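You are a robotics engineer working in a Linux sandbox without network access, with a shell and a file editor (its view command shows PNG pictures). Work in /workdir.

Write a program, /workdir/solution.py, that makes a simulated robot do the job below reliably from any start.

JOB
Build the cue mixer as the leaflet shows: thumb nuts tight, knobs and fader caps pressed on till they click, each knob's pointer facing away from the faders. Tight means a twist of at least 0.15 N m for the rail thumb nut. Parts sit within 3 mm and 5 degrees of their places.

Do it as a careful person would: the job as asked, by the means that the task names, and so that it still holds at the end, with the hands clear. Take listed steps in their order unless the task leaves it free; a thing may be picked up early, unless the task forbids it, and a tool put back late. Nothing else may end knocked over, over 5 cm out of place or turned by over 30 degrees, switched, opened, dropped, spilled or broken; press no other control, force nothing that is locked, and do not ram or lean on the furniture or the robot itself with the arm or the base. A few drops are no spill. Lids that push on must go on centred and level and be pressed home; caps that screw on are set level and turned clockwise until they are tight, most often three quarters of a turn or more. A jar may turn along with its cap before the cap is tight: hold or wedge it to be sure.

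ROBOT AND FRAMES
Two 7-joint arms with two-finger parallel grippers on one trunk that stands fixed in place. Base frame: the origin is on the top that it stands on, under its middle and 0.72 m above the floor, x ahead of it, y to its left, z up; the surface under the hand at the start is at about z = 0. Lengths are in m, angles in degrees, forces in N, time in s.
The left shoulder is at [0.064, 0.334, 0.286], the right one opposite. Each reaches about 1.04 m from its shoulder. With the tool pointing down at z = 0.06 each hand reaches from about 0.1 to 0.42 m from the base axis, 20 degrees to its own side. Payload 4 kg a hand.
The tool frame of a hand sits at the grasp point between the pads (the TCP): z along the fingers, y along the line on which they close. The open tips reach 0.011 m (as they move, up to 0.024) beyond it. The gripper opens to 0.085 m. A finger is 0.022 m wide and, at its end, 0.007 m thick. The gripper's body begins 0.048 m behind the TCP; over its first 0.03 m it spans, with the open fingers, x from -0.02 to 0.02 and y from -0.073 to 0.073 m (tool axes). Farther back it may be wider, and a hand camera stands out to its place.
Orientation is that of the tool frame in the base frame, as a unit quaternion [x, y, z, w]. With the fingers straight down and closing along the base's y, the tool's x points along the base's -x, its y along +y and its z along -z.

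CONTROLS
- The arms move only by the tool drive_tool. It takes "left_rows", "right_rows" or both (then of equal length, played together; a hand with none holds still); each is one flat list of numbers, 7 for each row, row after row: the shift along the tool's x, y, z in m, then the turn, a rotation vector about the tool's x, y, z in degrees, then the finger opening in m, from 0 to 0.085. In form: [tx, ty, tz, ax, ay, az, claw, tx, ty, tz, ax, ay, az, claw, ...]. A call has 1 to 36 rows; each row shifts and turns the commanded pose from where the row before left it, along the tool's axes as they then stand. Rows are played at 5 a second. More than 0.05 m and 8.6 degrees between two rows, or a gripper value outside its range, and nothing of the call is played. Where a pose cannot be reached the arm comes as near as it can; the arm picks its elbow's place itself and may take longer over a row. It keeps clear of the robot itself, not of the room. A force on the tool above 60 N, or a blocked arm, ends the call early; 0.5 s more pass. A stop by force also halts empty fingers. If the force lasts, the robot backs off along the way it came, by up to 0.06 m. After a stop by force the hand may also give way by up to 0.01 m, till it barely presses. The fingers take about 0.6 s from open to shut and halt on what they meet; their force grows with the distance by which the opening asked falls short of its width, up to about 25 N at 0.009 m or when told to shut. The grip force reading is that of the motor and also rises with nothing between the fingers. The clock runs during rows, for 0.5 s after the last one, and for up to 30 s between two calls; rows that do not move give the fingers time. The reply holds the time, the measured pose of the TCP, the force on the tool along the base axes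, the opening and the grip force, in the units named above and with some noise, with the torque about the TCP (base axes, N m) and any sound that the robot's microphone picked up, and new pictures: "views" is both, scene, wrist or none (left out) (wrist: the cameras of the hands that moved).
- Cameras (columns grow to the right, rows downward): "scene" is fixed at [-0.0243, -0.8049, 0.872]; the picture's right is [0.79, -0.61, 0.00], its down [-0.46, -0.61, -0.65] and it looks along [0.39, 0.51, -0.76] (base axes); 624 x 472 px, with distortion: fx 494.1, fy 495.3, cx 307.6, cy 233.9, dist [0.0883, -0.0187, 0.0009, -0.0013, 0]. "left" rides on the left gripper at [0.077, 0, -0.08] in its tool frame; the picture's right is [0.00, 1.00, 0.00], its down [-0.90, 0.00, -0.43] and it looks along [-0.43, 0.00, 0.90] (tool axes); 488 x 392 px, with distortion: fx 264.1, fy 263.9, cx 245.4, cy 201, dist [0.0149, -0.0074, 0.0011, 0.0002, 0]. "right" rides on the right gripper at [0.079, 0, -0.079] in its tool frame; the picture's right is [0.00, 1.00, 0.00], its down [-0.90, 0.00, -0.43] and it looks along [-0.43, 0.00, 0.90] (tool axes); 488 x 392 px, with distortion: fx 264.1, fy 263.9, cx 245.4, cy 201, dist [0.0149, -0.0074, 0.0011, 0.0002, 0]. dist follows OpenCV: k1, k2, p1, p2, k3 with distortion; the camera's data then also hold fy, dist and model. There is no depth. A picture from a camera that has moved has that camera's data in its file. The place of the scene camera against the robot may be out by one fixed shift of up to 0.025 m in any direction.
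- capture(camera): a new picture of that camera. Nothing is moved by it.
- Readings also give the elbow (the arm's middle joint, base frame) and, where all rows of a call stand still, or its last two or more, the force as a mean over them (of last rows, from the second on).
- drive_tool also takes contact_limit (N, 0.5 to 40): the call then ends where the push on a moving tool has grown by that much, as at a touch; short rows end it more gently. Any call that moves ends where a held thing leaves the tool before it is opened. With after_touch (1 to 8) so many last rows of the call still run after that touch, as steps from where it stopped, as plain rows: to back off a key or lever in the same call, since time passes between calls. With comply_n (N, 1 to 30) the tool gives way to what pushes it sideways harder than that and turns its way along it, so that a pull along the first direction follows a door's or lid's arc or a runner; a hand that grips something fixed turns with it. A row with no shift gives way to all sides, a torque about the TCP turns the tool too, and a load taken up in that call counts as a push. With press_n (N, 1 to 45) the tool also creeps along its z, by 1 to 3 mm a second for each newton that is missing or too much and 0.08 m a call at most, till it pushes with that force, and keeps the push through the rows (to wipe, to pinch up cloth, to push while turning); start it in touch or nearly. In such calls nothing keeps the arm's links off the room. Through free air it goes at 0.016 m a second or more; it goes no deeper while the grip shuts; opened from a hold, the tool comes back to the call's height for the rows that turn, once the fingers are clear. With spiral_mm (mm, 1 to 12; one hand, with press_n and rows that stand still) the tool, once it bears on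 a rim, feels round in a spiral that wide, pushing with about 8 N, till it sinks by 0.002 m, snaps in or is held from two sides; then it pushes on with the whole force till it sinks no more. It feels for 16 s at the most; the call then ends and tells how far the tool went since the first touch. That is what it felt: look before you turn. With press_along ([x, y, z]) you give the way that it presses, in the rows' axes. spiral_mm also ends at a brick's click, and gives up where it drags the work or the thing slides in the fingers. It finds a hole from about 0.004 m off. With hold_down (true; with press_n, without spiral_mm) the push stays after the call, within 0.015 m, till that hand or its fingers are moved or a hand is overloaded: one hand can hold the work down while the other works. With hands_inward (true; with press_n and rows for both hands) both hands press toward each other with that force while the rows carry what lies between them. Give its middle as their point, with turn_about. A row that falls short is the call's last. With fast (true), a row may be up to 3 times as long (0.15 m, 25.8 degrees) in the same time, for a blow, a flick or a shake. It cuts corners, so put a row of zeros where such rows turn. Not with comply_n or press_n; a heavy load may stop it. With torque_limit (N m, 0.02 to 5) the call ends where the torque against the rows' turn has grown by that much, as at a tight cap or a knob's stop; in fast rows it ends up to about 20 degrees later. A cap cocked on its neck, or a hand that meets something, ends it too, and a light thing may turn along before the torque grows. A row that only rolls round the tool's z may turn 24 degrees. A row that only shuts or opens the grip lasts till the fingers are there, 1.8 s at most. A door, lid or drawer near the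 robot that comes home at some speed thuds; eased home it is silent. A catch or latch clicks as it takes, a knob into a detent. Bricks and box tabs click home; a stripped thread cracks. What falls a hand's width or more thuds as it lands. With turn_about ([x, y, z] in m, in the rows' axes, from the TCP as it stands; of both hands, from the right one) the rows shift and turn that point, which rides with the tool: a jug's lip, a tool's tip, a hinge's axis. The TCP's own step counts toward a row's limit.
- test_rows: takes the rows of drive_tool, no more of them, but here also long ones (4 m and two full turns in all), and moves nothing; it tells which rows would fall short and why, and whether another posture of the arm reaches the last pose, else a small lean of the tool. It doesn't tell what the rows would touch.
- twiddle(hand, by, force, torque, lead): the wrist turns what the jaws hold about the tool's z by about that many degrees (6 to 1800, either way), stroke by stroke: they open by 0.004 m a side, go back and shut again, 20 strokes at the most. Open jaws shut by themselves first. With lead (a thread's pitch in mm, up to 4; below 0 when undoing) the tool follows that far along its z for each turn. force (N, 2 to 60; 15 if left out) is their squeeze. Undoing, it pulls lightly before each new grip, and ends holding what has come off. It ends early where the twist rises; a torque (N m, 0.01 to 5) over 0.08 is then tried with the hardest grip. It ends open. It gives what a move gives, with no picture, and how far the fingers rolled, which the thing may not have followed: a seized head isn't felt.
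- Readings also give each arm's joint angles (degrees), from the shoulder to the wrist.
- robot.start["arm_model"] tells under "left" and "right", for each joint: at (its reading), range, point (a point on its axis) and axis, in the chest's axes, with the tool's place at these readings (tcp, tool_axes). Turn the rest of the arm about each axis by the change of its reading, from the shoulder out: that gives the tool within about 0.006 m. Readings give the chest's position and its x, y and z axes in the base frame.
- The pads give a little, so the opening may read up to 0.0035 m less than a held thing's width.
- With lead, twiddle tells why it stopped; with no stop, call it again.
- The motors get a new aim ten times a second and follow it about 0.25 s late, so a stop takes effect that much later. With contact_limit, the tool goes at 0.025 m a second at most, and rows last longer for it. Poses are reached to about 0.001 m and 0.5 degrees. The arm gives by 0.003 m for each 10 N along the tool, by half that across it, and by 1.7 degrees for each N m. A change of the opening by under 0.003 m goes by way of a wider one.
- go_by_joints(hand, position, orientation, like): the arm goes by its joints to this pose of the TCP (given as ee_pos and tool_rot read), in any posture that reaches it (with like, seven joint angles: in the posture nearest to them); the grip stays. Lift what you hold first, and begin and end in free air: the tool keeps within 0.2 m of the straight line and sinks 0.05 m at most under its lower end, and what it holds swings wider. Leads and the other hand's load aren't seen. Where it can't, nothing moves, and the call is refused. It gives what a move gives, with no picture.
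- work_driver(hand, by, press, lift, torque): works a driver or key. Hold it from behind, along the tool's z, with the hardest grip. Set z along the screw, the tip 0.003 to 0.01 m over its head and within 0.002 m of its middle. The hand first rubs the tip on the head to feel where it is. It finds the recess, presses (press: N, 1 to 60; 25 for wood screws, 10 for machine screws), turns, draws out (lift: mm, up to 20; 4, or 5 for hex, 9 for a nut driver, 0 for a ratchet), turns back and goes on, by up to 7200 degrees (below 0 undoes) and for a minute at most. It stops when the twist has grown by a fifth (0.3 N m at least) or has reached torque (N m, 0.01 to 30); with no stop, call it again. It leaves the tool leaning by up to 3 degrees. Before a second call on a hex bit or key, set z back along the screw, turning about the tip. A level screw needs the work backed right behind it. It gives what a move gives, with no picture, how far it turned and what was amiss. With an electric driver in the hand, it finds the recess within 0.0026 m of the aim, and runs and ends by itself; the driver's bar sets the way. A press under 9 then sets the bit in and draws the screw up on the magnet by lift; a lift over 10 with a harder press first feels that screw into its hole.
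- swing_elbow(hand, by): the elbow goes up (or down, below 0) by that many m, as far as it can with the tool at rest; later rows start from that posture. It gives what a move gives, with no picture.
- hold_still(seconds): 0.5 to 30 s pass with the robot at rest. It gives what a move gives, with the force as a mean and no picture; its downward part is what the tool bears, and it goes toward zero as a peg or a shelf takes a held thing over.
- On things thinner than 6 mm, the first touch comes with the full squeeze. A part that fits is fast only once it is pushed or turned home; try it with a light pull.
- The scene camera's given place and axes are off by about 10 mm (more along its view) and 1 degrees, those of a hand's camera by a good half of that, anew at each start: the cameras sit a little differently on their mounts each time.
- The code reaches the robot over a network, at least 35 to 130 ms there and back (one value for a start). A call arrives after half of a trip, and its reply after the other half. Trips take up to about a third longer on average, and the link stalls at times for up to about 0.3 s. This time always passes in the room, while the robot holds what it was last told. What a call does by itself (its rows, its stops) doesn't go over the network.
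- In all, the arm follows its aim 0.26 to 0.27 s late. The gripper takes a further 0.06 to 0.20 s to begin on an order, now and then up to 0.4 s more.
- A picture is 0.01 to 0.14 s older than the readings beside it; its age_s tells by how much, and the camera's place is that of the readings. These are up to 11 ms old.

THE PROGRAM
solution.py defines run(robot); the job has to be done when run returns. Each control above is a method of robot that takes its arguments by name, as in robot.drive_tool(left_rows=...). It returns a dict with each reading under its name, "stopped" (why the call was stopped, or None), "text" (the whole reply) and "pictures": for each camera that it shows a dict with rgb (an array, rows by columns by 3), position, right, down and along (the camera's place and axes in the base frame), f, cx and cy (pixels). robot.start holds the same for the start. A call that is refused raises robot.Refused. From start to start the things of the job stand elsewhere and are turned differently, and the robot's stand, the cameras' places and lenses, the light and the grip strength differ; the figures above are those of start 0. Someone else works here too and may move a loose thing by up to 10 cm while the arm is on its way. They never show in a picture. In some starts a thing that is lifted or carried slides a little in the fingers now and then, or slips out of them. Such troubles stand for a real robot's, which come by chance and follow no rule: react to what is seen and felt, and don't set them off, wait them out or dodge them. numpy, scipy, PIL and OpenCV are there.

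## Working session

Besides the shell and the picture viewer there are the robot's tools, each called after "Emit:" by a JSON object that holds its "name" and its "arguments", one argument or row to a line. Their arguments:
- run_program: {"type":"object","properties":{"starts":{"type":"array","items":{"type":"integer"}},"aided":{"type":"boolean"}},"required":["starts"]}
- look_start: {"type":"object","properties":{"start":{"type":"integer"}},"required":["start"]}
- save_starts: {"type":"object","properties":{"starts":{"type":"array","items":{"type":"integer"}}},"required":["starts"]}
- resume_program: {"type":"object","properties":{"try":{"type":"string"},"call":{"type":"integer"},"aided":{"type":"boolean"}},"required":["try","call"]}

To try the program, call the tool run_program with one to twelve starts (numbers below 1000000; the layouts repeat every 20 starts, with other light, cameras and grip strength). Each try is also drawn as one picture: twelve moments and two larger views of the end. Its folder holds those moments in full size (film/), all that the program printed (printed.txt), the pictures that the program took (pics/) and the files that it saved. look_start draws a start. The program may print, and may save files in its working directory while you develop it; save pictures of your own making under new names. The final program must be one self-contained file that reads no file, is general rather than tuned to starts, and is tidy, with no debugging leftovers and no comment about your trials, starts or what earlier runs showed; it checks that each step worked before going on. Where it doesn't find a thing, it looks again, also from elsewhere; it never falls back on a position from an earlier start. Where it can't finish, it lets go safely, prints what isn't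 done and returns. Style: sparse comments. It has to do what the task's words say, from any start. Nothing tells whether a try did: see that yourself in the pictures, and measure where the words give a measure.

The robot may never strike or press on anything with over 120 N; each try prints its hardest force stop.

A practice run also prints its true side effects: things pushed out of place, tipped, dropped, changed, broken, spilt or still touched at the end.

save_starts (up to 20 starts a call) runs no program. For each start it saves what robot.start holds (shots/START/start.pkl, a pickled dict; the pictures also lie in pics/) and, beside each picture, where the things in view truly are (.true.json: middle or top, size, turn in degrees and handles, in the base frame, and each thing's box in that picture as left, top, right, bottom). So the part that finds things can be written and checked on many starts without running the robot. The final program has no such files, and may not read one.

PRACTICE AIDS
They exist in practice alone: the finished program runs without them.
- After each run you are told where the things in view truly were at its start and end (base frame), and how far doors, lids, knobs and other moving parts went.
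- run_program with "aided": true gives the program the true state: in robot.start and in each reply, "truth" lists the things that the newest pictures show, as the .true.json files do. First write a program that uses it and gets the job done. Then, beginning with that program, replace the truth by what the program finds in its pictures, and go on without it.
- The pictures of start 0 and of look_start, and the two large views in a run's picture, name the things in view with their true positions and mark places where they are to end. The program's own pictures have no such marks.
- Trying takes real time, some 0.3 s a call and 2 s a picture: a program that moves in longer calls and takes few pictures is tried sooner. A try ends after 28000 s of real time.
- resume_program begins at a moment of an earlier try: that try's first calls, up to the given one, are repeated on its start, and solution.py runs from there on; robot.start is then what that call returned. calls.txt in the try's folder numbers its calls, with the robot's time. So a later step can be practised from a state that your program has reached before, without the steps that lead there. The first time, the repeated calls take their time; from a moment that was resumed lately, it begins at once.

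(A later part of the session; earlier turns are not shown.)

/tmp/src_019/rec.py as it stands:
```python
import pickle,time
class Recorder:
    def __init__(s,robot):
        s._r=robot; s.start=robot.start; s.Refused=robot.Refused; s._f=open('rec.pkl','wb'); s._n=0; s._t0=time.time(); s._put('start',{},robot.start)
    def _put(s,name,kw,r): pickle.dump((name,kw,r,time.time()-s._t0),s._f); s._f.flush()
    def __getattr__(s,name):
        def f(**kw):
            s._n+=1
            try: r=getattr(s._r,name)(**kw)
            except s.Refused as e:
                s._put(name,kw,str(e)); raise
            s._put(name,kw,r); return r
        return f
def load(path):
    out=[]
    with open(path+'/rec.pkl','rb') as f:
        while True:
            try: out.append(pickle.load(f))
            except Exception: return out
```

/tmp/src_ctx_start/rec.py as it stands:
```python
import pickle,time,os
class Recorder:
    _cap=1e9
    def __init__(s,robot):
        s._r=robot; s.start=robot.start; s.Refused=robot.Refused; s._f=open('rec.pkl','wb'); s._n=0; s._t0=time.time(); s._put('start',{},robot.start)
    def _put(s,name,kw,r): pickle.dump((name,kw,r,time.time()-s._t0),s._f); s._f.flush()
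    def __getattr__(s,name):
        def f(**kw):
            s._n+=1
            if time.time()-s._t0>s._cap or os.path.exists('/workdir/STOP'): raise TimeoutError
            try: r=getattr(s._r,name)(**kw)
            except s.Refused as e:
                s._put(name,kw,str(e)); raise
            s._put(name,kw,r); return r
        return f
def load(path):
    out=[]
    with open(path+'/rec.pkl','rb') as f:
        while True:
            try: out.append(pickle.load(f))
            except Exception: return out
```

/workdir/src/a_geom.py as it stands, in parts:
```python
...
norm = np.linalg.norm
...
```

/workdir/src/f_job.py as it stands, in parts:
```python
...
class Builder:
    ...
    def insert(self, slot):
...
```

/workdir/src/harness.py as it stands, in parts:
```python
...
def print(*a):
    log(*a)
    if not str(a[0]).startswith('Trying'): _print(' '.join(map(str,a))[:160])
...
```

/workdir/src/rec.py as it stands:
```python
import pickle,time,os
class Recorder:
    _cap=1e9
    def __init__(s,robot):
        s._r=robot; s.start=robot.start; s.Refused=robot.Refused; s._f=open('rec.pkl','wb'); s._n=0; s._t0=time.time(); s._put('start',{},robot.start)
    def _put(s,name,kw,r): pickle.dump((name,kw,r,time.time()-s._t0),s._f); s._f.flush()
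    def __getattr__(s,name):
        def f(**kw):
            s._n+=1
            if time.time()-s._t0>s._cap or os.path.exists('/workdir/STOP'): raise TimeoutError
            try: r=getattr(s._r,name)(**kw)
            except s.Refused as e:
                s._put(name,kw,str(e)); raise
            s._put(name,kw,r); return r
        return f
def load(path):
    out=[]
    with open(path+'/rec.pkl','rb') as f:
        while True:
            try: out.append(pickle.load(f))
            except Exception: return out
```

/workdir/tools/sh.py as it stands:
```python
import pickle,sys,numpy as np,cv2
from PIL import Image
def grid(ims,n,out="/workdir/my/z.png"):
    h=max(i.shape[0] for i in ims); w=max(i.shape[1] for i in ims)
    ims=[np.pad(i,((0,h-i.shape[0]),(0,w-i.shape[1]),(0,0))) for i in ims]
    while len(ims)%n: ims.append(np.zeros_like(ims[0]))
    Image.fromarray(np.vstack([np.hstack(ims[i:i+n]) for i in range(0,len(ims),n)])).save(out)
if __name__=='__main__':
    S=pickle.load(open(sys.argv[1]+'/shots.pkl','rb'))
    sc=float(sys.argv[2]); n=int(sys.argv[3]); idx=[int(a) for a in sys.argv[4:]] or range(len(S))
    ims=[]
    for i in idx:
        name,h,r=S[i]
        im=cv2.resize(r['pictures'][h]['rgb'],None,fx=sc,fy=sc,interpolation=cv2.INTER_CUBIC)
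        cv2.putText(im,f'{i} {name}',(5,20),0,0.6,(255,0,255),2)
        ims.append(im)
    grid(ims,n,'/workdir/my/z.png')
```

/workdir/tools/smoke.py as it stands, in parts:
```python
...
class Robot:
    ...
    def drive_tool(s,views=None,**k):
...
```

```bash
cd /workdir; cat src/e_arms.py; cat tools/nuts.py; cat tools/trace.py
```

```text
# ---------------------------------------------------------------- moving the arms

class Setback(Exception):
    """A step did not go as planned."""


class Slipped(Setback):
    """The held part has left the fingers."""


class Refusal(Setback):
    """The robot did not take a call."""


class Arms:
    def __init__(self, robot, world):
        self.robot, self.world, self.reply = robot, world, robot.start
        self.mounts = {hand: Mount() for hand in HANDS}
        self.aim = {hand: tool_reading(robot.start, hand) for hand in HANDS}
        self.claw = {hand: 85.0 for hand in HANDS}
        self.parked = set()
        self.hand = HANDS[0]
        self.held = self.move = self.came_from = None

    @property
    def tool(self):
        return tool_reading(self.reply, self.hand)

    @property
    def opening(self):
        return 1000 * self.reply[self.hand + "_opening"]

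    def angles(self, hand):
        return np.array(self.reply[hand + "_joint angles"])

    def call(self, control, **arguments):
        self.came_from, was_open = apply(self.tool, 20 * UP), self.opening
        try:
            self.reply = getattr(self.robot, control)(**arguments)
        except self.robot.Refused as refusal:
            raise Refusal(f"{control} was refused: {refusal}") from None
        self.world.hear(str(self.reply.get("heard")), min(self.came_from, apply(self.tool, 20 * UP), key=lambda at: at[2]))
        shut_on_air = was_open - self.opening > 2.5 and self.opening < self.claw[self.hand] + 1
        if self.held and ("left the tool" in self.reply["text"] or shut_on_air or self.opening < 5):
            self.aim[self.hand] = self.tool
            raise Slipped(f"the {self.held.kind.name} slipped out")
        return self.reply

    def play(self, path, claw=None, **options):
        """Plays one row for each pose, with one opening for all or one for each. Tells whether the tool got there."""
        hand = self.hand
        claws = np.broadcast_to(self.claw[hand] if claw is None else claw, len(path))
        if len(path) > 36:
            return self.play(path[:36], claws[:36], **options) and self.play(path[36:], claws[36:], **options)
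        steps = inv(np.array([self.aim[hand], *path[:-1]])) @ np.array(path)
        rows = np.c_[steps[:, :3, 3] / 1000, Rotation.from_matrix(steps[:, :3, :3]).as_rotvec(degrees=True), claws / 1000]
        self.claw[hand] = float(claws[-1])
        reply = self.call("drive_tool", **{hand + "_rows": rows.round(7).ravel().tolist()}, **options)
        self.aim[hand] = path[-1]
        if "press_n" in options or reply["stopped"] or "is now the measured" in reply["text"]:
            self.aim[hand] = self.tool
        return not reply["stopped"] and norm(self.tool[:3, 3] - path[-1][:3, 3]) < 4

    def drive(self, T, step=25.0, still=0, **options):
        return self.play(straight(self.aim[self.hand], T, step) + [T] * still, **options)

    def stay(self, rows=1, **options):
        return self.play([self.aim[self.hand]] * rows, **options)

    def fingers(self, opening):
        if abs(self.claw[self.hand] - opening) > 1:
            self.stay(claw=opening)

    def press(self, force, rows, **options):
        return self.stay(rows, press_n=force, press_along=(-self.tool[2, :3]).tolist(), **options)

    def hop(self, T, angles):
        """Goes to a pose by the joints or, if that is refused, the same way by rows."""
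        hand = self.hand
        try:
            self.call("go_by_joints", hand=hand, position=(T[:3, 3] / 1000).tolist(),
                      orientation=Rotation.from_matrix(T[:3, :3]).as_quat().tolist(), like=angles.tolist())
        except Refusal:
            stops = [self.aim[hand], *tool_at(hand, np.linspace(self.angles(hand), angles, 7)[1:-1]), T]
            self.play([step for A, B in zip(stops, stops[1:]) for step in straight(A, B, 20)])
        arrived = not self.reply["stopped"] and norm(self.tool[:3, 3] - T[:3, 3]) < 5 and turn_between(self.tool, T) < 3
        self.aim[hand] = T if arrived else self.tool
        if not arrived:
            reason = self.reply["stopped"]
            self.drive(shifted(self.tool, 50 * UP), 10)
            raise Setback(f"the arm fell short: {reason}")

    def travel(self, T, obstacles=None):
        load = apply(inv(self.move.grip), self.held.kind.shape.solid[::5]) if self.held else None
        route = plan_route(self.hand, self.angles(self.hand), T, obstacles or self.world.obstacles(self.held),
                           self.opening, load)
        if route is None:
            raise Setback("no clear way for the arm")
        self.parked.discard(self.hand)
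        for stop in route:
            *between, last = short_hops(self.hand, self.angles(self.hand), joints(self.hand, stop))
            for angles in between:
                self.hop(tool_at(self.hand, angles), angles)
            self.hop(stop, last)

    def hover(self, T, rise):
        """Goes to a place over T, a higher one if need be."""
        try:
            self.travel(above(T, rise))
        except Slipped:
            raise
        except Setback:
            if slack(self.hand, above(T, rise + 50)) < 0:
                raise
            self.travel(above(T, rise + 50))

    def use(self, hand):
        """Makes this the working hand, with the other one out of its way."""
        for other in set(HANDS) - {hand} - self.parked:
            self.park(other)
        self.hand = hand

    def park(self, hand):
        self.hand = hand
        self.travel(downward(beside(hand, 96, 340), 96 * SIDE[hand]))
        self.parked.add(hand)

    def picture(self):
        self.stay(views="wrist")
        return View(self.hand, self.reply, self.mounts[self.hand])

    def look_at(self, X, count, distance, slant=30, earlier=()):
        """Pictures of the points X from directions well apart."""
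        obstacles, target = self.world.obstacles(self.held), X.mean(0)
        poses, sights, costs = viewpoints(self.hand, X, distance, slant)
        beyond = np.arange(norm(X - target, axis=1).max() + 14, distance, 8)[:, None]
        views = []
        if not self.held and self.claw[self.hand] > 40:
            self.fingers(LOOK_OPENING)
        for _ in range(count + 3 if len(poses) else 0):
            total = costs + abs(joints(self.hand, poses) - self.angles(self.hand)).max(1) / 120
            for view in [*earlier, *views]:
                total += 4 * np.maximum(0, 1 - angle_between(sights, view.eye - target) / (1.6 * slant))
            best = (np.inf, None)
            for i in np.argsort(total)[:400]:
                if total[i] >= best[0]:
                    break
                if obstacles.clearance(poses[i], self.opening) > (19 if self.held else 12):
                    hidden = len(beyond) and obstacles.distance(target + beyond * sights[i]) < 10
                    best = min(best, (total[i] + 3 * hidden, i))
            if best[1] is None:
                break
            costs[best[1]] = np.inf
            try:
                self.travel(poses[best[1]], obstacles)
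                views.append(self.picture())
            except Slipped:
                raise
            except Setback:
                costs[norm(poses[:, :3, 3] - poses[best[1], :3, 3], axis=1) < 70] += 2
            if len(views) == count:
                break
        return views


def beside(hand, outward, radius, z=360.0):
    return SHOULDER[hand] * [1, 1, 0] + radius * heading(outward * SIDE[hand]) + z * UP
import sys; sys.path.insert(0,'/workdir/tools')
from dev import *
import re
for run in sys.argv[1:]:
    run=run.split('/')[-1]; R=rec.load('/workdir/runs/'+run); L=open(f'/workdir/runs/{run}/log.txt').read().splitlines()
    for a,b in zip(L,L[1:]):
        if a.endswith('] screw_down'):
            i,j=[int(x[1:x.index(']')]) for x in (a,b)]; out=[]; g={}; fmax=0
            for k in range(i+1,j+1):
                n,kw,r,t=R[k]
                if isinstance(r,str): out.append('REF'); continue
                h='left' if 'left_rows' in kw else 'right'
                if h+'_rows' not in kw or isinstance(R[k-1][2],str): continue
                rows=np.array(kw[h+'_rows']).reshape(-1,7); fmax=max(fmax,norm(r[h+'_wrist_force'][:2]))
                if rows[:,5].sum()>1 and rows[:,6].max()<.021:
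                    gone=(azimuth(tool_reading(R[k-1][2],h)[:3,1])-azimuth(tool_reading(r,h)[:3,1])+10)%360-10; c='F' if rows[0,6]==0 else 'L'; g[c]=round(r[h+'_grasp_force'])
                    out.append(f"{c*(c=='F')}{gone:.0f}"+('!' if 'torque' in (r['stopped'] or '') else '?' if r['stopped'] else '')+(f"({r[h+'_torque'][2]:.2f})" if 'torque_limit' not in kw else '')); lean=180-angle_between(tool_reading(r,h)[:3,2],UP)
                out+=re.findall('heard: (.*)',r['text'])
            print(run[9:],i,h[0],f"lean{lean:.0f} g{list(g.values())} F{fmax:.0f} {R[j-1][2]['time_s']-R[i][2]['time_s']:.0f}s",*out[-9:],f'n={len(out)}')
import sys; sys.path.insert(0,'/workdir/tools')
from dev import *
import re
for a in sys.argv[1:]:
    run,_,idx=a.partition(':'); R=rec.load('/workdir/runs/'+run); print('==',run)
    for i in [j for x in idx.split(',') for j in range(int(x.split('-')[0]),int(x.split('-')[-1])+1)]:
        n,kw,r,t=R[i]; h=kw.get('hand') or ('left' if 'left_rows' in kw else 'right')
        if isinstance(r,str): print(i,n[:5],'REFUSED',r[:60],(np.array(kw.get('position',0))*1000).round(),np.round(kw.get('like',0))); continue
        T=tool_reading(r,h); o=' '.join(f'{k[:4]}={v}' for k,v in kw.items() if k in ('contact_limit','torque_limit','press_n','spiral_mm','by'))
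        rows=np.array(kw.get(h+'_rows',np.zeros(7))).reshape(-1,7); heard=re.findall('heard: (.*)',r['text']); f=lambda v,d=1:','.join(f'{x:.{d}f}' for x in v)
        print(i,n[0]+h[0],f"{r['time_s']:.1f}",f(T[:3,3]),f"yaw{azimuth(T[:3,1]):.0f} o{r[h+'_opening']*1000:.1f} g{r[h+'_grasp_force']:.0f} F",f(r.get(h+'_mean force',r[h+'_wrist_force'])),'Tz',r[h+'_torque'][2],f"q3={r[h+'_joint angles'][2]:.0f}",o,*heard,(r['stopped'] or '').split(';')[0].replace('stopped in ','').replace(f' ({h} hand)','')[:70],'PIC'*len(r['pictures']))
```

```bash
cd /workdir; python3 tools/trace.py 027_start66:298-375 | cut -c1-170
```

```text
== 027_start66
298 dl 769.4 537.4,408.3,92.0 yaw-82 o21.7 g19 F 0.0,0.1,-0.6 Tz -0.02 q3=0   PIC
299 dl 770.2 536.9,408.3,91.0 yaw-82 o21.7 g19 F 0.4,0.1,0.0 Tz 0.0 q3=0 cont=3.5  
300 dl 771.9 537.1,408.0,86.4 yaw-82 o21.7 g19 F 0.3,0.4,0.0 Tz -0.03 q3=1 cont=3.5 row 5: the force on the tool changed by as much as was asked 
301 dl 784.4 534.6,407.4,82.4 yaw-81 o21.7 g19 F -0.3,0.6,7.3 Tz -0.04 q3=1 pres=8 spir=4 row 4: it sank and bears again, or is held from two sides 
302 dl 785.8 534.6,407.4,82.4 yaw-81 o21.7 g19 F -3.5,0.3,1.7 Tz 0.01 q3=1 pres=1.5  
303 dl 787.6 534.6,407.4,82.4 yaw-81 o21.7 g11 F -0.5,0.4,-0.4 Tz 0.0 q3=1   
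304 dl 789.8 538.6,410.1,82.2 yaw153 o21.7 g10 F 2.5,3.2,1.1 Tz -0.02 q3=-64 torq=0.1  
305 dl 794.6 537.1,407.5,80.7 yaw45 o30.4 g0 F 0.5,0.7,1.1 Tz 0.0 q3=64   
306 dl 796.0 537.0,408.2,83.2 yaw45 o21.7 g11 F 2.8,2.0,-0.2 Tz -0.01 q3=64   
307 dl 799.8 537.1,407.8,82.6 yaw153 o21.7 g11 F 6.2,-1.4,0.2 Tz 0.02 q3=-67 torq=0.1  
308 dl 804.4 535.9,407.4,81.1 yaw45 o29.8 g0 F -0.3,-0.8,0.0 Tz 0.0 q3=64   
309 dl 805.8 536.7,408.3,82.3 yaw45 o21.8 g12 F 2.5,2.6,0.9 Tz -0.03 q3=64   
310 dl 809.7 536.6,407.1,81.6 yaw153 o21.8 g11 F 4.3,-1.6,-0.1 Tz -0.02 q3=-66 torq=0.1  
311 dl 814.3 535.8,407.6,80.4 yaw45 o30.1 g0 F -0.1,-0.1,0.6 Tz -0.01 q3=67   
312 dl 815.5 536.3,409.0,81.3 yaw44 o21.5 g11 F 2.9,2.4,0.1 Tz -0.02 q3=67   
313 dl 819.2 536.6,407.3,80.4 yaw153 o21.5 g12 F 6.2,-0.1,0.7 Tz 0.0 q3=-66 torq=0.1  
314 dl 824.0 534.7,406.4,79.3 yaw44 o30.1 g0 F 0.5,-0.7,-0.1 Tz 0.02 q3=68   
315 dl 825.1 536.3,409.0,80.1 yaw45 o21.6 g11 F 2.7,1.8,-0.9 Tz 0.01 q3=68   
316 dl 828.9 536.0,407.0,79.1 yaw153 o21.6 g11 F 1.9,-1.7,0.5 Tz -0.02 q3=-63 torq=0.1  
317 dl 833.3 535.7,407.9,78.3 yaw45 o29.7 g0 F 0.1,0.1,0.3 Tz -0.01 q3=64   
318 dl 834.7 536.7,408.7,79.8 yaw45 o22.1 g11 F 3.0,1.9,-0.1 Tz -0.01 q3=64   
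319 dl 838.5 536.7,407.5,79.0 yaw153 o21.5 g11 F 3.1,1.1,-0.1 Tz 0.01 q3=-67 torq=0.1  
320 dl 842.8 536.2,407.4,79.0 yaw45 o30.1 g0 F -0.8,-0.1,-0.3 Tz 0.0 q3=64   
321 dl 844.4 536.4,408.9,79.9 yaw45 o21.6 g12 F 2.3,2.6,0.3 Tz -0.03 q3=64   
322 dl 848.3 536.7,408.2,80.3 yaw153 o21.6 g11 F 3.1,-0.4,1.1 Tz -0.01 q3=-68 torq=0.1  
323 dl 852.6 536.5,407.4,79.6 yaw45 o30.1 g0 F -0.3,0.5,0.5 Tz 0.02 q3=66   
324 dl 853.8 536.7,408.7,79.7 yaw44 o21.7 g20 F 3.8,3.2,0.4 Tz -0.03 q3=66   
325 dl 861.2 536.6,408.4,79.5 yaw-55 o21.7 g20 F 4.6,1.7,0.6 Tz 0.01 q3=43 torq=0.1  
326 dl 868.6 536.2,409.0,79.4 yaw-155 o21.7 g20 F 3.9,2.7,0.7 Tz -0.01 q3=16 torq=0.1  
327 dl 872.8 536.7,409.0,79.5 yaw153 o21.7 g20 F 4.9,2.6,0.1 Tz 0.0 q3=2 torq=0.1  
328 dl 878.3 534.8,406.8,79.4 yaw45 o29.5 g0 F 0.1,-0.3,0.3 Tz 0.0 q3=80   
329 dl 879.5 536.2,408.9,79.1 yaw45 o21.6 g20 F 2.9,2.1,0.0 Tz 0.01 q3=80   
330 dl 887.0 537.1,408.5,79.0 yaw-55 o21.6 g20 F 4.9,2.0,-0.6 Tz 0.02 q3=63 torq=0.1  
331 dl 894.4 536.6,408.3,79.0 yaw-155 o21.6 g20 F 2.8,1.7,0.0 Tz 0.02 q3=39 torq=0.1  
332 dl 898.5 536.6,408.4,79.1 yaw153 o21.6 g20 F 4.9,1.2,-0.2 Tz 0.0 q3=26 torq=0.1  
333 dl 904.0 535.3,406.8,79.0 yaw45 o29.9 g0 F -0.5,0.1,0.2 Tz -0.01 q3=81   
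334 dl 905.4 536.9,408.3,79.1 yaw45 o22.0 g20 F 1.5,1.2,0.0 Tz -0.03 q3=81   
335 dl 913.8 536.1,407.7,79.0 yaw-45 o21.5 g20 F 0.8,0.7,-0.4 Tz -0.1 q3=66 torq=0.1 row 32: the torque grew by the amount asked 
336 dl 914.7 535.9,407.5,79.0 yaw-47 o21.5 g20 F -0.3,-0.6,0.0 Tz -0.05 q3=66 torq=0.1 row 2: the torque grew by the amount asked 
337 dl 915.9 535.9,407.6,78.9 yaw-47 o27.7 g0 F 0.1,-0.1,0.2 Tz 0.0 q3=66   
338 dl 917.7 535.4,407.3,150.3 yaw-47 o27.7 g0 F 0.1,-0.1,0.2 Tz 0.01 q3=71   
339 gl 920.3 437.3,468.6,93.4 yaw-51 o27.9 g0 F 0.4,0.2,-0.2 Tz 0.0 q3=36   
340 gl 922.8 417.0,464.5,129.6 yaw-70 o27.9 g0 F -0.7,-0.9,-0.4 Tz 0.02 q3=1   
341 dl 923.6 417.2,464.6,129.9 yaw-70 o27.9 g0 F 0.1,-0.2,-0.2 Tz -0.03 q3=1   PIC
342 gl 926.3 512.0,299.1,123.0 yaw-70 o27.9 g0 F 0.2,0.5,1.2 Tz 0.02 q3=2   
343 dl 927.1 512.0,299.3,123.0 yaw-70 o27.9 g0 F -0.3,-0.2,-0.3 Tz 0.0 q3=2   PIC
344 gl 930.3 635.8,304.7,88.7 yaw-113 o27.9 g0 F 0.4,-0.2,0.0 Tz -0.02 q3=0   
345 gl 933.6 623.8,479.8,129.6 yaw-160 o28.1 g0 F -0.6,-0.1,-0.5 Tz 0.0 q3=-2   
346 dl 934.4 624.1,479.5,129.9 yaw-160 o28.1 g0 F 0.0,0.1,0.1 Tz 0.01 q3=-2   PIC
347 gl 939.4 536.8,409.1,107.6 yaw-109 o27.7 g0 F 0.2,0.9,-0.8 Tz 0.03 q3=0   
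348 dl 941.1 536.9,409.2,79.4 yaw-109 o33.6 g0 F 0.3,-0.1,-1.0 Tz 0.01 q3=0 cont=5  
349 dl 942.3 536.8,408.4,79.3 yaw-109 o21.7 g12 F -0.4,-0.5,0.6 Tz 0.02 q3=0   
350 dl 943.6 536.8,408.4,79.3 yaw-109 o21.7 g19 F -0.3,-0.4,0.1 Tz 0.02 q3=0   
351 dl 944.4 536.9,408.4,79.3 yaw-108 o21.7 g19 F -2.3,0.1,0.8 Tz -0.09 q3=1 cont=3.5  
352 dl 945.2 537.0,408.4,79.3 yaw-108 o21.7 g19 F -2.8,0.0,1.0 Tz 0.01 q3=1   PIC
353 dl 946.0 537.0,408.4,79.3 yaw-108 o21.7 g19 F -3.1,0.2,1.2 Tz -0.02 q3=1 cont=3.5  
354 dl 947.3 536.9,408.3,79.3 yaw-108 o21.7 g20 F -0.3,-0.1,0.2 Tz 0.06 q3=1 cont=3.5 row 2: the force on the tool changed by as much as was asked 
355 dl 948.7 537.0,408.3,79.3 yaw-108 o21.7 g10 F -1.4,1.4,0.2 Tz -0.01 q3=1   
356 dl 949.6 538.0,407.8,79.5 yaw-117 o22.0 g11 F 0.2,0.1,-0.4 Tz 0.02 q3=-5 torq=0.1 row 2: the torque grew by the amount asked 
357 dl 950.6 538.0,407.8,79.6 yaw-117 o22.0 g19 F 0.3,0.3,0.3 Tz 0.05 q3=-5   
358 dl 951.5 537.3,408.2,78.9 yaw-118 o22.0 g19 F -1.4,0.1,0.5 Tz -0.02 q3=-5 torq=0.1 row 2: the torque grew by the amount asked 
359 dl 952.4 537.9,407.8,79.3 yaw-119 o22.0 g19 F 1.2,-0.1,0.1 Tz 0.0 q3=-5 torq=0.1 row 2: the torque grew by the amount asked 
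360 dl 955.8 536.4,409.2,79.5 yaw-159 o21.4 g19 F 1.9,1.1,-0.5 Tz 0.07 q3=-16   
361 dl 956.8 535.5,408.4,79.5 yaw-159 o29.9 g0 F 0.6,0.4,-0.1 Tz 0.03 q3=-17   
362 dl 958.0 535.8,408.8,106.7 yaw-159 o29.9 g0 F 0.3,1.1,0.3 Tz 0.01 q3=-18   
363 gl 962.6 24.1,667.4,359.9 yaw6 o29.9 g0 F 0.1,-0.2,0.4 Tz 0.02 q3=8   
364 gr 964.2 23.7,-666.0,440.3 yaw174 o4.0 g0 F 0.4,-0.8,0.2 Tz 0.0 q3=10   
365 gr 968.0 503.5,-508.0,326.5 yaw-92 o4.3 g0 F 0.4,0.2,0.1 Tz -0.02 q3=5   
366 gr 971.8 420.8,125.1,176.5 yaw-0 o4.3 g0 F 0.7,0.4,-0.3 Tz -0.01 q3=-2   
367 gr 973.1 420.8,124.8,96.3 yaw-0 o4.3 g0 F 0.1,-0.2,0.1 Tz 0.0 q3=-3   
368 dr 973.9 420.6,124.9,96.8 yaw-0 o4.3 g0 F -0.1,-0.1,-0.2 Tz 0.02 q3=-3   PIC
369 gr 975.8 202.7,125.6,96.8 yaw-0 o4.3 g0 F 0.3,-0.4,1.4 Tz -0.01 q3=-1   
370 dr 976.6 203.2,125.7,96.6 yaw-0 o4.3 g0 F 0.5,0.2,-0.2 Tz 0.02 q3=-1   PIC
371 gr 981.9 400.0,290.9,96.2 yaw80 o4.3 g0 F 0.6,0.1,1.1 Tz -0.01 q3=-4   
372 dr 982.7 399.9,290.9,96.5 yaw80 o4.3 g0 F 0.6,0.0,-0.0 Tz -0.01 q3=-4   PIC
373 gr 989.1 312.0,196.0,107.3 yaw-22 o4.3 g0 F 0.3,-0.1,-0.7 Tz -0.02 q3=-1   
374 dr 992.9 312.0,195.3,27.8 yaw-22 o33.9 g0 F -0.2,0.3,1.1 Tz 0.01 q3=-1 cont=5  
375 dr 994.1 311.9,195.4,28.3 yaw-22 o21.7 g12 F -0.0,-0.2,-0.1 Tz -0.01 q3=-1   
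```

```bash
cd /workdir; ls runs/027_start66 | grep -v state | head -20; tail -5 runs/027_start66/printed.txt; python3 tools/nuts.py runs/027* | cut -c1-170; ls tools my data | head -80
```

```text
cal.pkl
calls.txt
events.pkl
film
film.png
insp.pkl
log.txt
pics
printed.txt
rec.pkl
solution.py
The mixer is built.
real 2881 cpu 40 MB 229
60 222 r lean0 g[16, 36] F4 104s 252 252 252 253 252 74! F1! F1! F39(0.15) n=13
60 309 r lean1 g[17, 35] F11 100s 252 253 252 252 252 182! F1! F1! F39(0.21) n=13
60 362 r lean8 g[18, 34] F4 164s 252 252 252 252 252 32! F2! F0! F40(0.21) n=13
60 415 r lean0 g[17, 36] F3 98s 252 252 252 252 252 F62! F1! F0! F40(0.11) n=13
61 219 r lean0 g[15, 26] F4 94s 252 252 252 252 253 78! F1! F1! F40(0.15) n=13
61 281 r lean15 g[15, 26] F9 197s 138 139 138 138 F100 F100! F2! F1! F40(0.12) n=20
61 373 r lean1 g[14, 25] F6 100s 252 252 252 252 252 63! F0! F1! F40(0.11) n=13
61 425 r lean0 g[15, 26] F5 100s 253 252 253 252 252 F63! F3! F1! F39(0.20) n=13
62 235 l lean22 g[18, 22] F7 171s 204 204 204 204 204 F27! F1! F2! F40(0.13) n=15
62 295 r lean22 g[17, 22] F6 199s 120 120 120 120 120 103! F12! F1! F40(-0.02) n=22
62 374 r lean0 g[18, 23] F5 94s 252 252 252 252 252 76! F3! F1! F40(0.11) n=13
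63 205 l lean0 g[17, 28] F6 115s 156 156 156 156 156 3! F12! F1! F40(0.08) n=18
63 272 l lean0 g[16, 28] F5 99s 240 240 240 240 240 181! F1! F1! F40(0.15) n=13
63 341 r lean0 g[17, 28] F7 101s 252 252 252 252 252 62! F1! F1! F40(0.09) n=13
63 392 r lean0 g[17, 28] F6 96s 252 252 252 252 252 68! F1! F0! F40(0.12) n=13
64 233 l lean0 g[24, 41] F7 102s 228 228 228 228 228 21! F2! F1! F39(0.26) n=14
64 292 r lean15 g[25, 42] F7 254s 66 66 66 66 66 59! F2! F1! F39(0.17) n=36
64 414 r lean0 g[24, 42] F5 109s 252 252 252 252 252 F24! F0! F1! F39(0.23) n=13
64 496 r lean0 g[23, 40] F7 106s 252 252 252 253 252 32! F2! F2! F40(0.22) n=13
66 246 l lean0 g[11, 19] F5 100s 252 252 252 252 252 91! F1! F1! F40(-0.03) n=13
66 302 l lean1 g[11, 20] F6 128s 252 F100 F100 F52 F100 F100 F52 F90! F1! n=15
66 354 l lean0 g[11, 19] F3 10s 9! F1! F1! F40(0.07) n=4
66 382 r lean1 g[11, 20] F6 125s 253 253 F100 F100 F52 F72! F2! F2! F40(0.03) n=15
66 442 l lean1 g[12, 19] F8 99s 252 252 252 252 252 70! F0! F1! F40(0.05) n=13
68 252 r lean31 g[20, 40] F6 309s 42 42 42 42 42 42! F1! F0! F40(0.16) n=55
68 431 r lean0 g[20, 41] F5 199s 54 54 54 54 F54 F9! F1! F1! F39(0.35) n=44
68 590 l lean1 g[18, 39] F6 93s 252 252 252 252 252 52! F2! F1! F39(0.29) n=13
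68 664 r lean0 g[19, 39] F5 104s 252 252 252 252 252 33! F1! F1! F39(0.14) n=13
73 225 l lean8 g[16, 26] F4 216s 96 96 96 96 96 78! F3! F1! F39(0.08) n=26
73 334 r lean0 g[15, 25] F4 95s 252 252 252 252 252 66! F1! F1! F40(0.15) n=13
73 386 r lean0 g[15, 25] F6 100s 252 252 252 252 252 80! F1! F1! F39(0.07) n=13
73 472 r lean0 g[15, 26] F5 98s 253 252 252 253 252 67! F1! F0! F40(0.01) n=13
76 276 r lean22 g[16, 27] F4 160s 252 252 252 252 253 68! F0! F0! F39(0.14) n=13
76 340 r lean31 g[16, 28] F10 187s 151 150 150 150 150 17! F0! F1! F39(0.08) n=19
76 409 r lean0 g[17, 27] F4 100s 252 252 253 252 252 58! F2! F0! F40(0.09) n=13
76 483 r lean0 g[] F0 -2s n=0
76 508 l lean22 g[16, 28] F6 239s 84 84 84 84 84 48! F0! F1! F39(0.12) n=30
78 223 l lean0 g[19, 40] F7 102s 240 240 240 240 F100 F42! F1! F1! F39(0.16) n=14
78 276 r lean0 g[19, 39] F7 109s 252 252 252 252 252 35! F2! F1! F39(0.28) n=13
78 333 l lean0 g[19, 40] F4 96s 252 252 252 252 252 F33! F1! F1! F40(0.05) n=13
78 386 l lean0 g[19, 39] F6 98s 252 253 253 252 252 47! F1! F1! F40(0.14) n=13
79 275 r lean0 g[23, 40] F4 96s 252 252 252 252 252 52! F2! F1! F39(0.29) n=13
79 326 r lean0 g[23, 41] F4 97s 252 252 252 252 252 F37! F2! F1! F39(0.09) n=13
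79 380 r lean22 g[24, 38] F7 230s 78 78 78 78 78 35! F1! F1! F39(0.16) n=32
79 506 r lean0 g[23, 40] F4 135s 103 102 102 102 103 40! F1! F1! F39(0.38) n=25
data:
d17.pkl
d19.pkl
h19.pkl
hops.pkl
kh20.pkl
ks20.pkl
lying.pkl

my:
cal15.npy
m0.png
m12.png
m18.png
m6.png
z.png
z1.png
z2.png

tools:
__pycache__
ba.py
base0.py
base1.py
base2.py
brief.sh
build.sh
c15.py
dev.py
devbuild.sh
ed.py
ef.py
fitframe.py
fitframe2.py
hops.py
joint.py
knobs.py
lay.py
mkknobs.py
mont.py
nuts.py
pics.py
sh.py
smoke.py
sounds.py
stub.py
tr.py
trace.py
```

```bash
cd /workdir; cat src/harness.py tools/stub.py; python3 tools/trace.py 027_start66:266-276 | cut -c1-170; grep -n "NUT = " -A6 src/c_world.py; grep -n "def stroke_range" -A22 src/d_plan.py
```

```text
import sys,glob,time,pickle,os,traceback
os.environ['OMP_NUM_THREADS']='1'; os.environ['OPENBLAS_NUM_THREADS']='1'
from rec import Recorder
for f in sorted(glob.glob('/workdir/src/[a-z]_*.py')): exec(compile(open(f).read(),f,'exec'))
cv2.setNumThreads(1)
np.set_printoptions(precision=2,suppress=True,linewidth=250)
LOG=open('log.txt','w'); REC=None; T0=time.time()
import builtins
def log(*a): builtins.print(f'[{REC._n}]',*a,file=LOG,flush=True)
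KN={k.name:k for k in (STRIP,RAIL,NUT,KNOB,CAP)}
def dump(b):
    W=b.world; d=dict(W.__dict__); d['things']=[dict(t.__dict__,kind=t.kind and t.kind.name) for t in W.things]; d['slots']=[(s.T,s.done) for s in W.slots]; d.pop('fixed')
    pickle.dump((d,{h:m.__dict__ for h,m in b.arms.mounts.items()},b.arms.claw,b.arms.parked,b.arms.hand),open(f'state{REC._n}.pkl','wb'))
def restore(b,path):
    d,M,b.arms.claw,b.arms.parked,b.arms.hand=pickle.load(open(path,'rb')); W=b.world
    for s,(T,done) in zip(W.slots,d.pop('slots')): s.T,s.done=T,done; s.latched=done and s.kind in (KNOB,CAP)
    for t in d.pop('things'):
        th=Thing(None,None,None); th.__dict__.update(t,kind=KN.get(t['kind'])); W.things.append(th)
    W.__dict__.update(d); b.surveys=1
    for h in HANDS: b.arms.mounts[h].__dict__.update(M[h])
EV=open('events.pkl','wb')
def event(tag,**k): pickle.dump(dict(k,tag=tag,n=REC._n),EV); EV.flush()
def hook(cls,name,before=None,after=None):
    f=getattr(cls,name)
    def g(self,*a,**k):
        n=REC._n; x=before(self,*a,**k) if before else None
        try: r=f(self,*a,**k)
        except Setback as e: log('  !',name,type(e).__name__,e); raise
        if after: after(self,r,n,x,*a,**k)
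        return r
    setattr(cls,name,g)
def tilt(T): return int(angle_between(T[:3,2],UP).round())
INSP=[]
def _insp(b,r,n,x,t,*a,**k):
    INSP.append((x[0],t.colour,x[1],n,REC._n,t.certainty)); pickle.dump(INSP,open('insp.pkl','wb')); log('inspect',t.colour,r,t.kind and t.kind.name,t.middle.round(),tilt(t.T))
def _pick(b,t,m): log('pick',m.hand,'lean',180-tilt(m.grip),'open',round(m.opening-m.width),'to',m.target[:3,3].round()); event('pick',kind=t.kind.name,colour=t.colour,T=t.T,grip=m.grip,target=m.target,hand=m.hand)
def _ready(b,*a):
    pickle.dump(({h:(m.offset,m.shift,m.table_colour) for h,m in b.arms.mounts.items()},b.world.frame),open('cal.pkl','wb')); log('ready',b.world.frame[:2,3],len(b.world.things)); dump(b)
def _fit(b,r,n,x,s): log('DONE' if s.done else 'FAILED',s,b.arms.reply['time_s'],'real',round(time.time()-T0)); dump(b)
hook(Builder,'inspect',lambda b,t,*a,**k:(t.kind and t.kind.name,t.T.copy()),_insp)
hook(Builder,'grip',_pick); hook(Builder,'get_ready',None,_ready); hook(Builder,'fit',None,_fit)
hook(Builder,'insert',lambda b,s:event('insert',slot=s.T,frame=b.world.frame))
for nm in ('set_down','search_near','survey','free_hand','screw_down','make_room'): hook(Builder,nm,lambda b,*a,nm=nm,**k:log(nm))
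hook(Builder,'take_part')
def _hold(b,r,n,G):
    D=G@inv(b.arms.move.grip); t=b.arms.held; event('hold',kind=t.kind.name,colour=t.colour,grip=G,after=b.arms.move.grip,frame=b.world.frame)
    if not r or norm(D[:3,3])>.1 or abs(azimuth(D[:3,0]))>1: log('hold',r,D[:3,3].round(1),azimuth(D[:3,0]).round(1),tilt(D))
hook(Builder,'check_hold',lambda b:b.arms.move.grip.copy(),_hold)
hook(Builder,'push_home',None,lambda b,r,n,x,s:log('push',r,'calls',REC._n-n,'h %.1f'%b.height()))
hook(Builder,'comes_off',None,lambda b,r,n,x:r or log('STUCK'))
hook(World,'find_on_mixer',lambda w,*a:len(w.things),lambda w,r,n,x,*a:log('on_mixer',[apply(inv(w.frame),t.middle).round() for t in w.things[x:]]))
hook(Builder,'look_at_mixer',lambda b,*a,**k:event('mixer',frame=b.world.frame),lambda b,*a,**k:log('mixer',b.world.frame[:2,3],azimuth(b.world.frame[:3,0]).round(2)))
_sits=sits_right
def sits_right(slot,views,frame,deg):
    r=_sits(slot,views,frame,deg); g=frame@slot.T; T,q=refine(slot.kind.shape,TINTS[slot.colour],views,g,(2,2,1.5,1.5),(3,3,3,.3,.3,.3))
    if slot.kind is KNOB: T=aligned_pointer(slot.colour,views,T)[0]
    event('sits',slot=str(slot),ok=r,q=q,D=inv(g)@T)
    if not r: log('DOUBT',deg,slot,round(q,2),(inv(g)@T)[:3,3],turn_between(T,g).round(1))
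    return r
def start(robot):
    global REC
    REC=Recorder(robot); return Builder(REC)
def usage():
    import resource; print('real',round(time.time()-T0),'cpu',round(time.process_time()),'MB',resource.getrusage(0).ru_maxrss//1000)
_job=run; _print=print
def print(*a):
    log(*a)
    if not str(a[0]).startswith('Trying'): _print(' '.join(map(str,a))[:160])
def full(robot,cap=65):
    global REC
    REC=Recorder(robot); REC._cap=cap*60
    try: _job(REC)
    except Exception: log(traceback.format_exc()); _print(traceback.format_exc()[-300:])
    usage()
import sys; sys.path.insert(0,'/workdir/src')
import harness
from harness import *
def run(robot): full(robot)
== 027_start66
266 dl 699.6 530.0,243.4,80.2 yaw134 o21.6 g11 F -4.2,-2.8,0.7 Tz 0.0 q3=-59 torq=0.1  
267 dl 704.8 531.1,244.2,79.7 yaw26 o30.1 g0 F -0.3,0.3,-0.4 Tz -0.03 q3=64   
268 dl 706.0 530.5,245.5,80.7 yaw26 o21.6 g12 F 2.4,1.3,-0.3 Tz 0.01 q3=64   
269 dl 709.8 529.8,243.1,79.8 yaw134 o21.6 g12 F 0.7,-2.8,1.9 Tz 0.01 q3=-64 torq=0.1  
270 dl 714.4 530.8,245.4,78.8 yaw26 o29.9 g0 F -0.1,0.0,1.1 Tz 0.01 q3=60   
271 dl 715.8 530.9,244.0,79.1 yaw26 o21.8 g11 F 3.9,-1.0,0.2 Tz -0.03 q3=60   
272 dl 719.6 530.5,243.6,78.9 yaw134 o21.8 g11 F 2.3,-1.6,-0.4 Tz 0.01 q3=-59 torq=0.1  
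273 dl 723.8 530.5,242.9,79.2 yaw26 o29.8 g0 F 0.7,0.1,-0.1 Tz 0.0 q3=64   
274 dl 725.0 530.2,245.4,78.9 yaw26 o21.6 g12 F 2.6,1.8,-1.0 Tz 0.0 q3=64   
275 dl 727.3 530.2,243.8,78.6 yaw-65 o21.8 g11 F -0.3,-0.5,0.0 Tz -0.01 q3=2 torq=0.1 row 6: the torque grew by the amount asked 
276 dl 728.6 530.2,243.8,78.6 yaw-65 o21.7 g19 F -0.5,-0.8,0.4 Tz 0.03 q3=2   
132:NUT = Kind("thumb nut", NUT_SHAPE, (0, 0, 2.5), 5, (21.7, 21.7), range(0, 360, 30), 9)
133-KNOB = Kind("knob", KNOB_SHAPE, (0, 0, 0), 4, (18.4, 18.4), entry=11.2)
134-CAP = Kind("fader cap", CAP_SHAPE, (0, 0, 0), 4, (22, 16), (0, 180), 9.4)
135-FRAME = Kind("frame", BARE_FRAME, (0, 0, 30), 6, (None, 7))
136-SMALL_KINDS = {"red": (KNOB, CAP), "blue": (KNOB, CAP), "black": (KNOB, CAP), "orange": (CAP,), "brass": (NUT,)}
137-
138-
131:def stroke_range(hand, T, axis, obstacles, opening):
132-    """How far the tool can turn back and on about an upright axis."""
133-    ends = []
134-    for way in (-6, 6):
135-        angle = 0
136-        while abs(angle) < 126:
137-            now, then = turned(T, axis, [angle, angle + way])
138-            if (min(slack(hand, then), slack(hand, shifted(then, 7 * UP))) < 0 or obstacles.clearance(then, opening) < 1
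139-                    or abs(joints(hand, then) - joints(hand, now)).max() > 20):
140-                break
141-            angle += way
142-        ends.append(angle)
143-    return ends
144-
145-
146-def working_place(world):
147-    """The frame's pose, shifted a little if it leaves the hands no room beside an arm's base."""
148-    frame = Thing(FRAME, "wood", world.frame)
149-    body, others = frame.points(), world.obstacles(frame)
150-
151-    def gap(by):
152-        return min(norm((body + by - SHOULDER[hand])[:, :2], axis=1).min() for hand in HANDS)
153-
```

```bash
cd /workdir; cp solution.py /tmp/solution_027.py; cat > solution.py <<'EOF'
import numpy as np
def run(robot):
    def nut(r):
        p=np.array(r['left_ee_pos'])
        tr=r.get('truth')
        if tr is None: return None
        L=[t for v in (tr.values() if isinstance(tr,dict) else [tr]) for t in (v if isinstance(v,list) else [v])]
        L=[t for t in L if 'nut' in str(t)]
        def key(t):
            m=t.get('middle') or t.get('top')
            return np.linalg.norm(np.array(m)-p)
        try:
            t=min(L,key=key); return {k:v for k,v in t.items() if k not in('box','size','name')}
        except Exception as e: return str(tr)[:300]
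    def tz(n=8):
        v=[robot.drive_tool(left_rows=[0]*7)['left_torque'][2] for _ in range(n)]
        return round(float(np.mean(v)),3)
    r=robot.drive_tool(left_rows=[0]*7,views='wrist'); print(nut(r), tz())
    for i in range(8):
        r=robot.drive_tool(left_rows=[0,0,0,0,0,1.0,0],views='wrist'); print(i,r['left_torque'][2],tz(),nut(r))
    for lim in (0.12,0.13,0.14,0.15,0.16,0.18):
        robot.drive_tool(left_rows=[0]*6+[0.026]); robot.drive_tool(left_rows=[0,0,0,0,0,-8,0.026]); robot.drive_tool(left_rows=[0]*7)
        r=robot.drive_tool(left_rows=[0,0,0,0,0,3,0]*5,torque_limit=lim,views='wrist'); print(lim,(r['stopped'] or '')[:40],r['left_torque'][2],r['left_grasp_force'],nut(r))
    for tq in (0.15,0.2):
        r=robot.twiddle(hand='left',by=90,force=60,torque=tq,lead=1.0); print(r['text'][:420].split('time_s')[0], r['text'][-300:])
        r=robot.drive_tool(left_rows=[0]*6+[0.03],views='wrist'); print(nut(r))
EOF
```

```text
(no output)
```

Emit:
{"name": "resume_program", "arguments": {
  "try": "027_start66",
  "call": 276,
  "aided": true
}}

```text
start 66: the program ran to its end; ended at 845 s after 109 calls; force stops 0; side effects: none; picture: runs/028_start66/film.png
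truly, at the start (base frame, m): mixer frame middle [0.43, 0.33, 0.03], turned 178.0 degrees; vocal strip middle [0.37, 0.576, 0.031], turned -90.0 degrees; drum strip middle [0.37, 0.508, 0.031], turned -90.0 degrees; master strip middle [0.37, 0.644, 0.031], turned -90.0 degrees; clamp rail middle [0.434, -0.005, 0.021], turned -90.0 degrees; clamp rail middle [0.474, -0.005, 0.021], turned -90.0 degrees; rail thumb nut middle [0.557, 0.174, 0.008], turned -6.0 degrees; rail thumb nut middle [0.595, 0.27, 0.008], turned -170.0 degrees; rail thumb nut middle [0.312, 0.195, 0.008], turned -177.0 degrees; rail thumb nut middle [0.41, -0.196, 0.008], turned -9.0 degrees; vocal knob middle [0.158, 0.061, 0.009], turned 57.0 degrees; guitar knob middle [0.147, 0.228, 0.009], turned 63.0 degrees; drum knob middle [0.427, 0.175, 0.009], turned 10.0 degrees; vocal knob middle [0.276, -0.041, 0.018], turned 142.0 degrees; guitar knob middle [0.237, 0.134, 0.009], turned 146.0 degrees; drum knob middle [0.303, -0.167, 0.009], turned -150.0 degrees
truly, at the end (base frame, m): mixer frame middle [0.43, 0.33, 0.03], turned 178.0 degrees; vocal strip middle [0.496, 0.327, 0.034], turned 178.0 degrees; guitar strip middle [0.452, 0.329, 0.034], turned 178.0 degrees; drum strip middle [0.408, 0.331, 0.034], turned 178.0 degrees; master strip middle [0.364, 0.332, 0.034], turned 178.0 degrees; clamp rail middle [0.427, 0.248, 0.046], turned -2.0 degrees; clamp rail middle [0.434, 0.413, 0.046], turned -2.0 degrees; rail thumb nut middle [0.531, 0.244, 0.057], turned -10.0 degrees; rail thumb nut middle [0.595, 0.27, 0.008], turned -170.0 degrees; rail thumb nut middle [0.312, 0.195, 0.008], turned -177.0 degrees; vocal knob middle [0.158, 0.061, 0.009], turned 57.0 degrees; guitar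 knob middle [0.147, 0.228, 0.009], turned 63.0 degrees; drum knob middle [0.427, 0.175, 0.009], turned 10.0 degrees; vocal knob middle [0.276, -0.041, 0.018], turned 142.0 degrees; guitar knob middle [0.237, 0.134, 0.009], turned 146.0 degrees; drum knob middle [0.303, -0.167, 0.009], turned -150.0 degrees
 [{'name': 'mixer frame', 'centre': [0.43, 0.33, 0.03], 'size': [0.256, 0.204, 0.059], 'yaw': 178.0, 'tilt': 0, 'foot_top_z': [0.0, 0.059]}, {'name': 'vocal strip', 'centre': [0.496, 0.327, 0.034], 'size': [0.043, 0.18, 0.044], 'yaw': 178.0, 'tilt': 0, 'foot_top_z': [0.012, 0.056]}, {'name': 'guitar 
0.15 stopped in row 4 (left hand): the torque -0.06 20.2 [{'name': 'mixer frame', 'centre': [0.43, 0.33, 0.03], 'size': [0.256, 0.204, 0.059], 'yaw': 178.0, 'tilt': 0, 'foot_top_z': [0.0, 0.059]}, {'name': 'vocal strip', 'centre': [0.496, 0.327, 0.034], 'size': [0.043, 0.18, 0.044], 'yaw': 178.0, 'tilt': 0, 'foot_top_z': [0.012, 0.056]}, {'name': 'guitar 
0.16  0.04 19.5 [{'name': 'mixer frame', 'centre': [0.43, 0.33, 0.03], 'size': [0.256, 0.204, 0.059], 'yaw': 178.0, 'tilt': 0, 'foot_top_z': [0.0, 0.059]}, {'name': 'vocal strip', 'centre': [0.496, 0.327, 0.034], 'size': [0.043, 0.18, 0.044], 'yaw': 178.0, 'tilt': 0, 'foot_top_z': [0.012, 0.056]}, {'name': 'guitar 
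0.18  0.04 19.2 [{'name': 'mixer frame', 'centre': [0.43, 0.33, 0.03], 'size': [0.256, 0.204, 0.059], 'yaw': 178.0, 'tilt': 0, 'foot_top_z': [0.0, 0.059]}, {'name': 'vocal strip', 'centre': [0.496, 0.327, 0.034], 'size': [0.043, 0.18, 0.044], 'yaw': 178.0, 'tilt': 0, 'foot_top_z': [0.012, 0.056]}, {'name': 'guitar 
 .0
right_joint angles: [-88.6, 3.6, 8.3, 93.1, -0.8, 83.4, 1.3]
right_elbow: [0.0535, -0.3553, 0.7038]
chest position: [-0.0002, 0.0001, 0.2859]
chest axes: [[1.0, 0.0, 0.0], [0.0, 1.0, 0.0], [0.0, 0.0, 1.0]]
fingers rolled: 2.0
strokes: 2
stopped: the twist at the wrist rose to the torque asked for
[{'name': 'mixer frame', 'centre': [0.43, 0.33, 0.03], 'size': [0.256, 0.204, 0.059], 'yaw': 178.0, 'tilt': 0, 'foot_top_z': [0.0, 0.059]}, {'name': 'vocal strip', 'centre': [0.496, 0.327, 0.034], 'size': [0.043, 0.18, 0.044], 'yaw': 178.0, 'tilt': 0, 'foot_top_z': [0.012, 0.056]}, {'name': 'guitar 
 .0, -0.01, -0.01]
right_opening: 0.0045
right_grasp_force: 0.1
right_joint angles: [-88.6, 3.6, 8.4, 93.1, -0.8, 83.4, 1.3]
right_elbow: [0.0535, -0.3553, 0.7038]
chest position: [-0.0002, 0.0001, 0.2859]
chest axes: [[1.0, 0.0, 0.0], [0.0, 1.0, 0.0], [0.0, 0.0, 1.0]]
fingers rolled: 90.0
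strokes: 2
[{'name': 'mixer frame', 'centre': [0.43, 0.33, 0.03], 'size': [0.256, 0.204, 0.059], 'yaw': 178.0, 'tilt': 0, 'foot_top_z': [0.0, 0.059]}, {'name': 'vocal strip', 'centre': [0.496, 0.327, 0.034], 'size': [0.043, 0.18, 0.044], 'yaw': 178.0, 'tilt': 0, 'foot_top_z': [0.012, 0.056]}, {'name': 'guitar
```

```bash
cd /workdir; cp /tmp/solution_027.py solution.py; sed "s/\[{'name.*//" runs/028_start66/printed.txt | grep -v "^right\|^chest" | cut -c1-200
```

```text
0 0.06 0.014 
1 0.1 0.07 
2 0.12 0.029 
3 0.05 0.03 
4 0.09 0.03 
5 0.09 0.046 
6 0.07 0.051 
7 0.1 0.045 
0.12 stopped in row 3 (left hand): the torque -0.05 19.4 
0.13 stopped in row 4 (left hand): the torque -0.06 19.5 
0.14 stopped in row 4 (left hand): the torque -0.08 19.7 
0.15 stopped in row 4 (left hand): the torque -0.06 20.2 
0.16  0.04 19.5 
0.18  0.04 19.2 
 .0
fingers rolled: 2.0
strokes: 2
stopped: the twist at the wrist rose to the torque asked for

 .0, -0.01, -0.01]
fingers rolled: 90.0
strokes: 2
```

```bash
cd /workdir; cat > /tmp/g.py <<'EOF'
import sys; sys.path.insert(0,'/workdir/tools')
from dev import *
import glob,os
out={}
for d in sorted(glob.glob('/workdir/runs/*')):
    s=int(d.split('start')[1])
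    if s in out or not os.path.exists(d+'/rec.pkl'): continue
    try: R=rec.load(d)
    except Exception as e: continue
    g=[r[h+'_grasp_force'] for n,kw,r,t in R if not isinstance(r,str) for h in ('left','right') if h+'_rows' in kw and kw[h+'_rows'][-1]==0 and r[h+'_opening']>0.012]
    if len(g)>3: out[s]=round(float(np.median(g)),1)
print(sorted(out.values())); print(out)
EOF
timeout 500 python3 /tmp/g.py
cat > solution.py <<'EOF'
import numpy as np
def run(robot):
    def nut(r):
        p=np.array(r['left_ee_pos'])
        t=min([t for t in r['truth'] if 'nut' in t['name']],key=lambda t:np.linalg.norm(np.array(t['centre'])-p)); return {k:v for k,v in t.items() if k not in('box','size','name','centre','foot_top_z','tilt')}
    r=robot.drive_tool(left_rows=[0]*7,views='wrist'); print(nut(r))
    for step,n in ((1,12),(3,8),(8,3),(20,2)):
      out=[]
      for lim in (0.12,0.14,0.15,0.16,0.17,0.18,0.2,0.23):
        y0=r['left_joint angles']
        r=robot.drive_tool(left_rows=[0,0,0,0,0,step,0]*n,torque_limit=lim); out.append((lim,bool(r['stopped'])))
        if not r['stopped']:
            robot.drive_tool(left_rows=[0]*6+[0.028]); robot.drive_tool(left_rows=[0,0,0,0,0,-step,0.028]*n); robot.drive_tool(left_rows=[0]*7)
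            break
      r=robot.drive_tool(left_rows=[0]*7,views='wrist'); print(step,out,nut(r))
EOF
```

```text
[19.5, 20.8, 22.7, 23.4, 25.5, 25.6, 25.6, 26.8, 27.4, 28.4, 28.5, 29.6, 29.8, 29.8, 29.9, 32.7, 34.4, 34.6, 35.7, 36.7, 39.7, 39.8, 40.6, 41.3, 41.3, 41.7, 42.7, 43.7, 43.7]
{41: 36.7, 42: 43.7, 43: 29.8, 44: 20.8, 45: 26.8, 46: 28.5, 47: 23.4, 48: 29.9, 49: 29.6, 50: 41.3, 51: 25.5, 52: 41.7, 54: 43.7, 55: 34.6, 56: 29.8, 57: 34.4, 58: 42.7, 60: 35.7, 61: 25.6, 62: 22.7, 63: 28.4, 64: 41.3, 65: 32.7, 66: 19.5, 68: 39.7, 73: 25.6, 76: 27.4, 78: 39.8, 79: 40.6}
```

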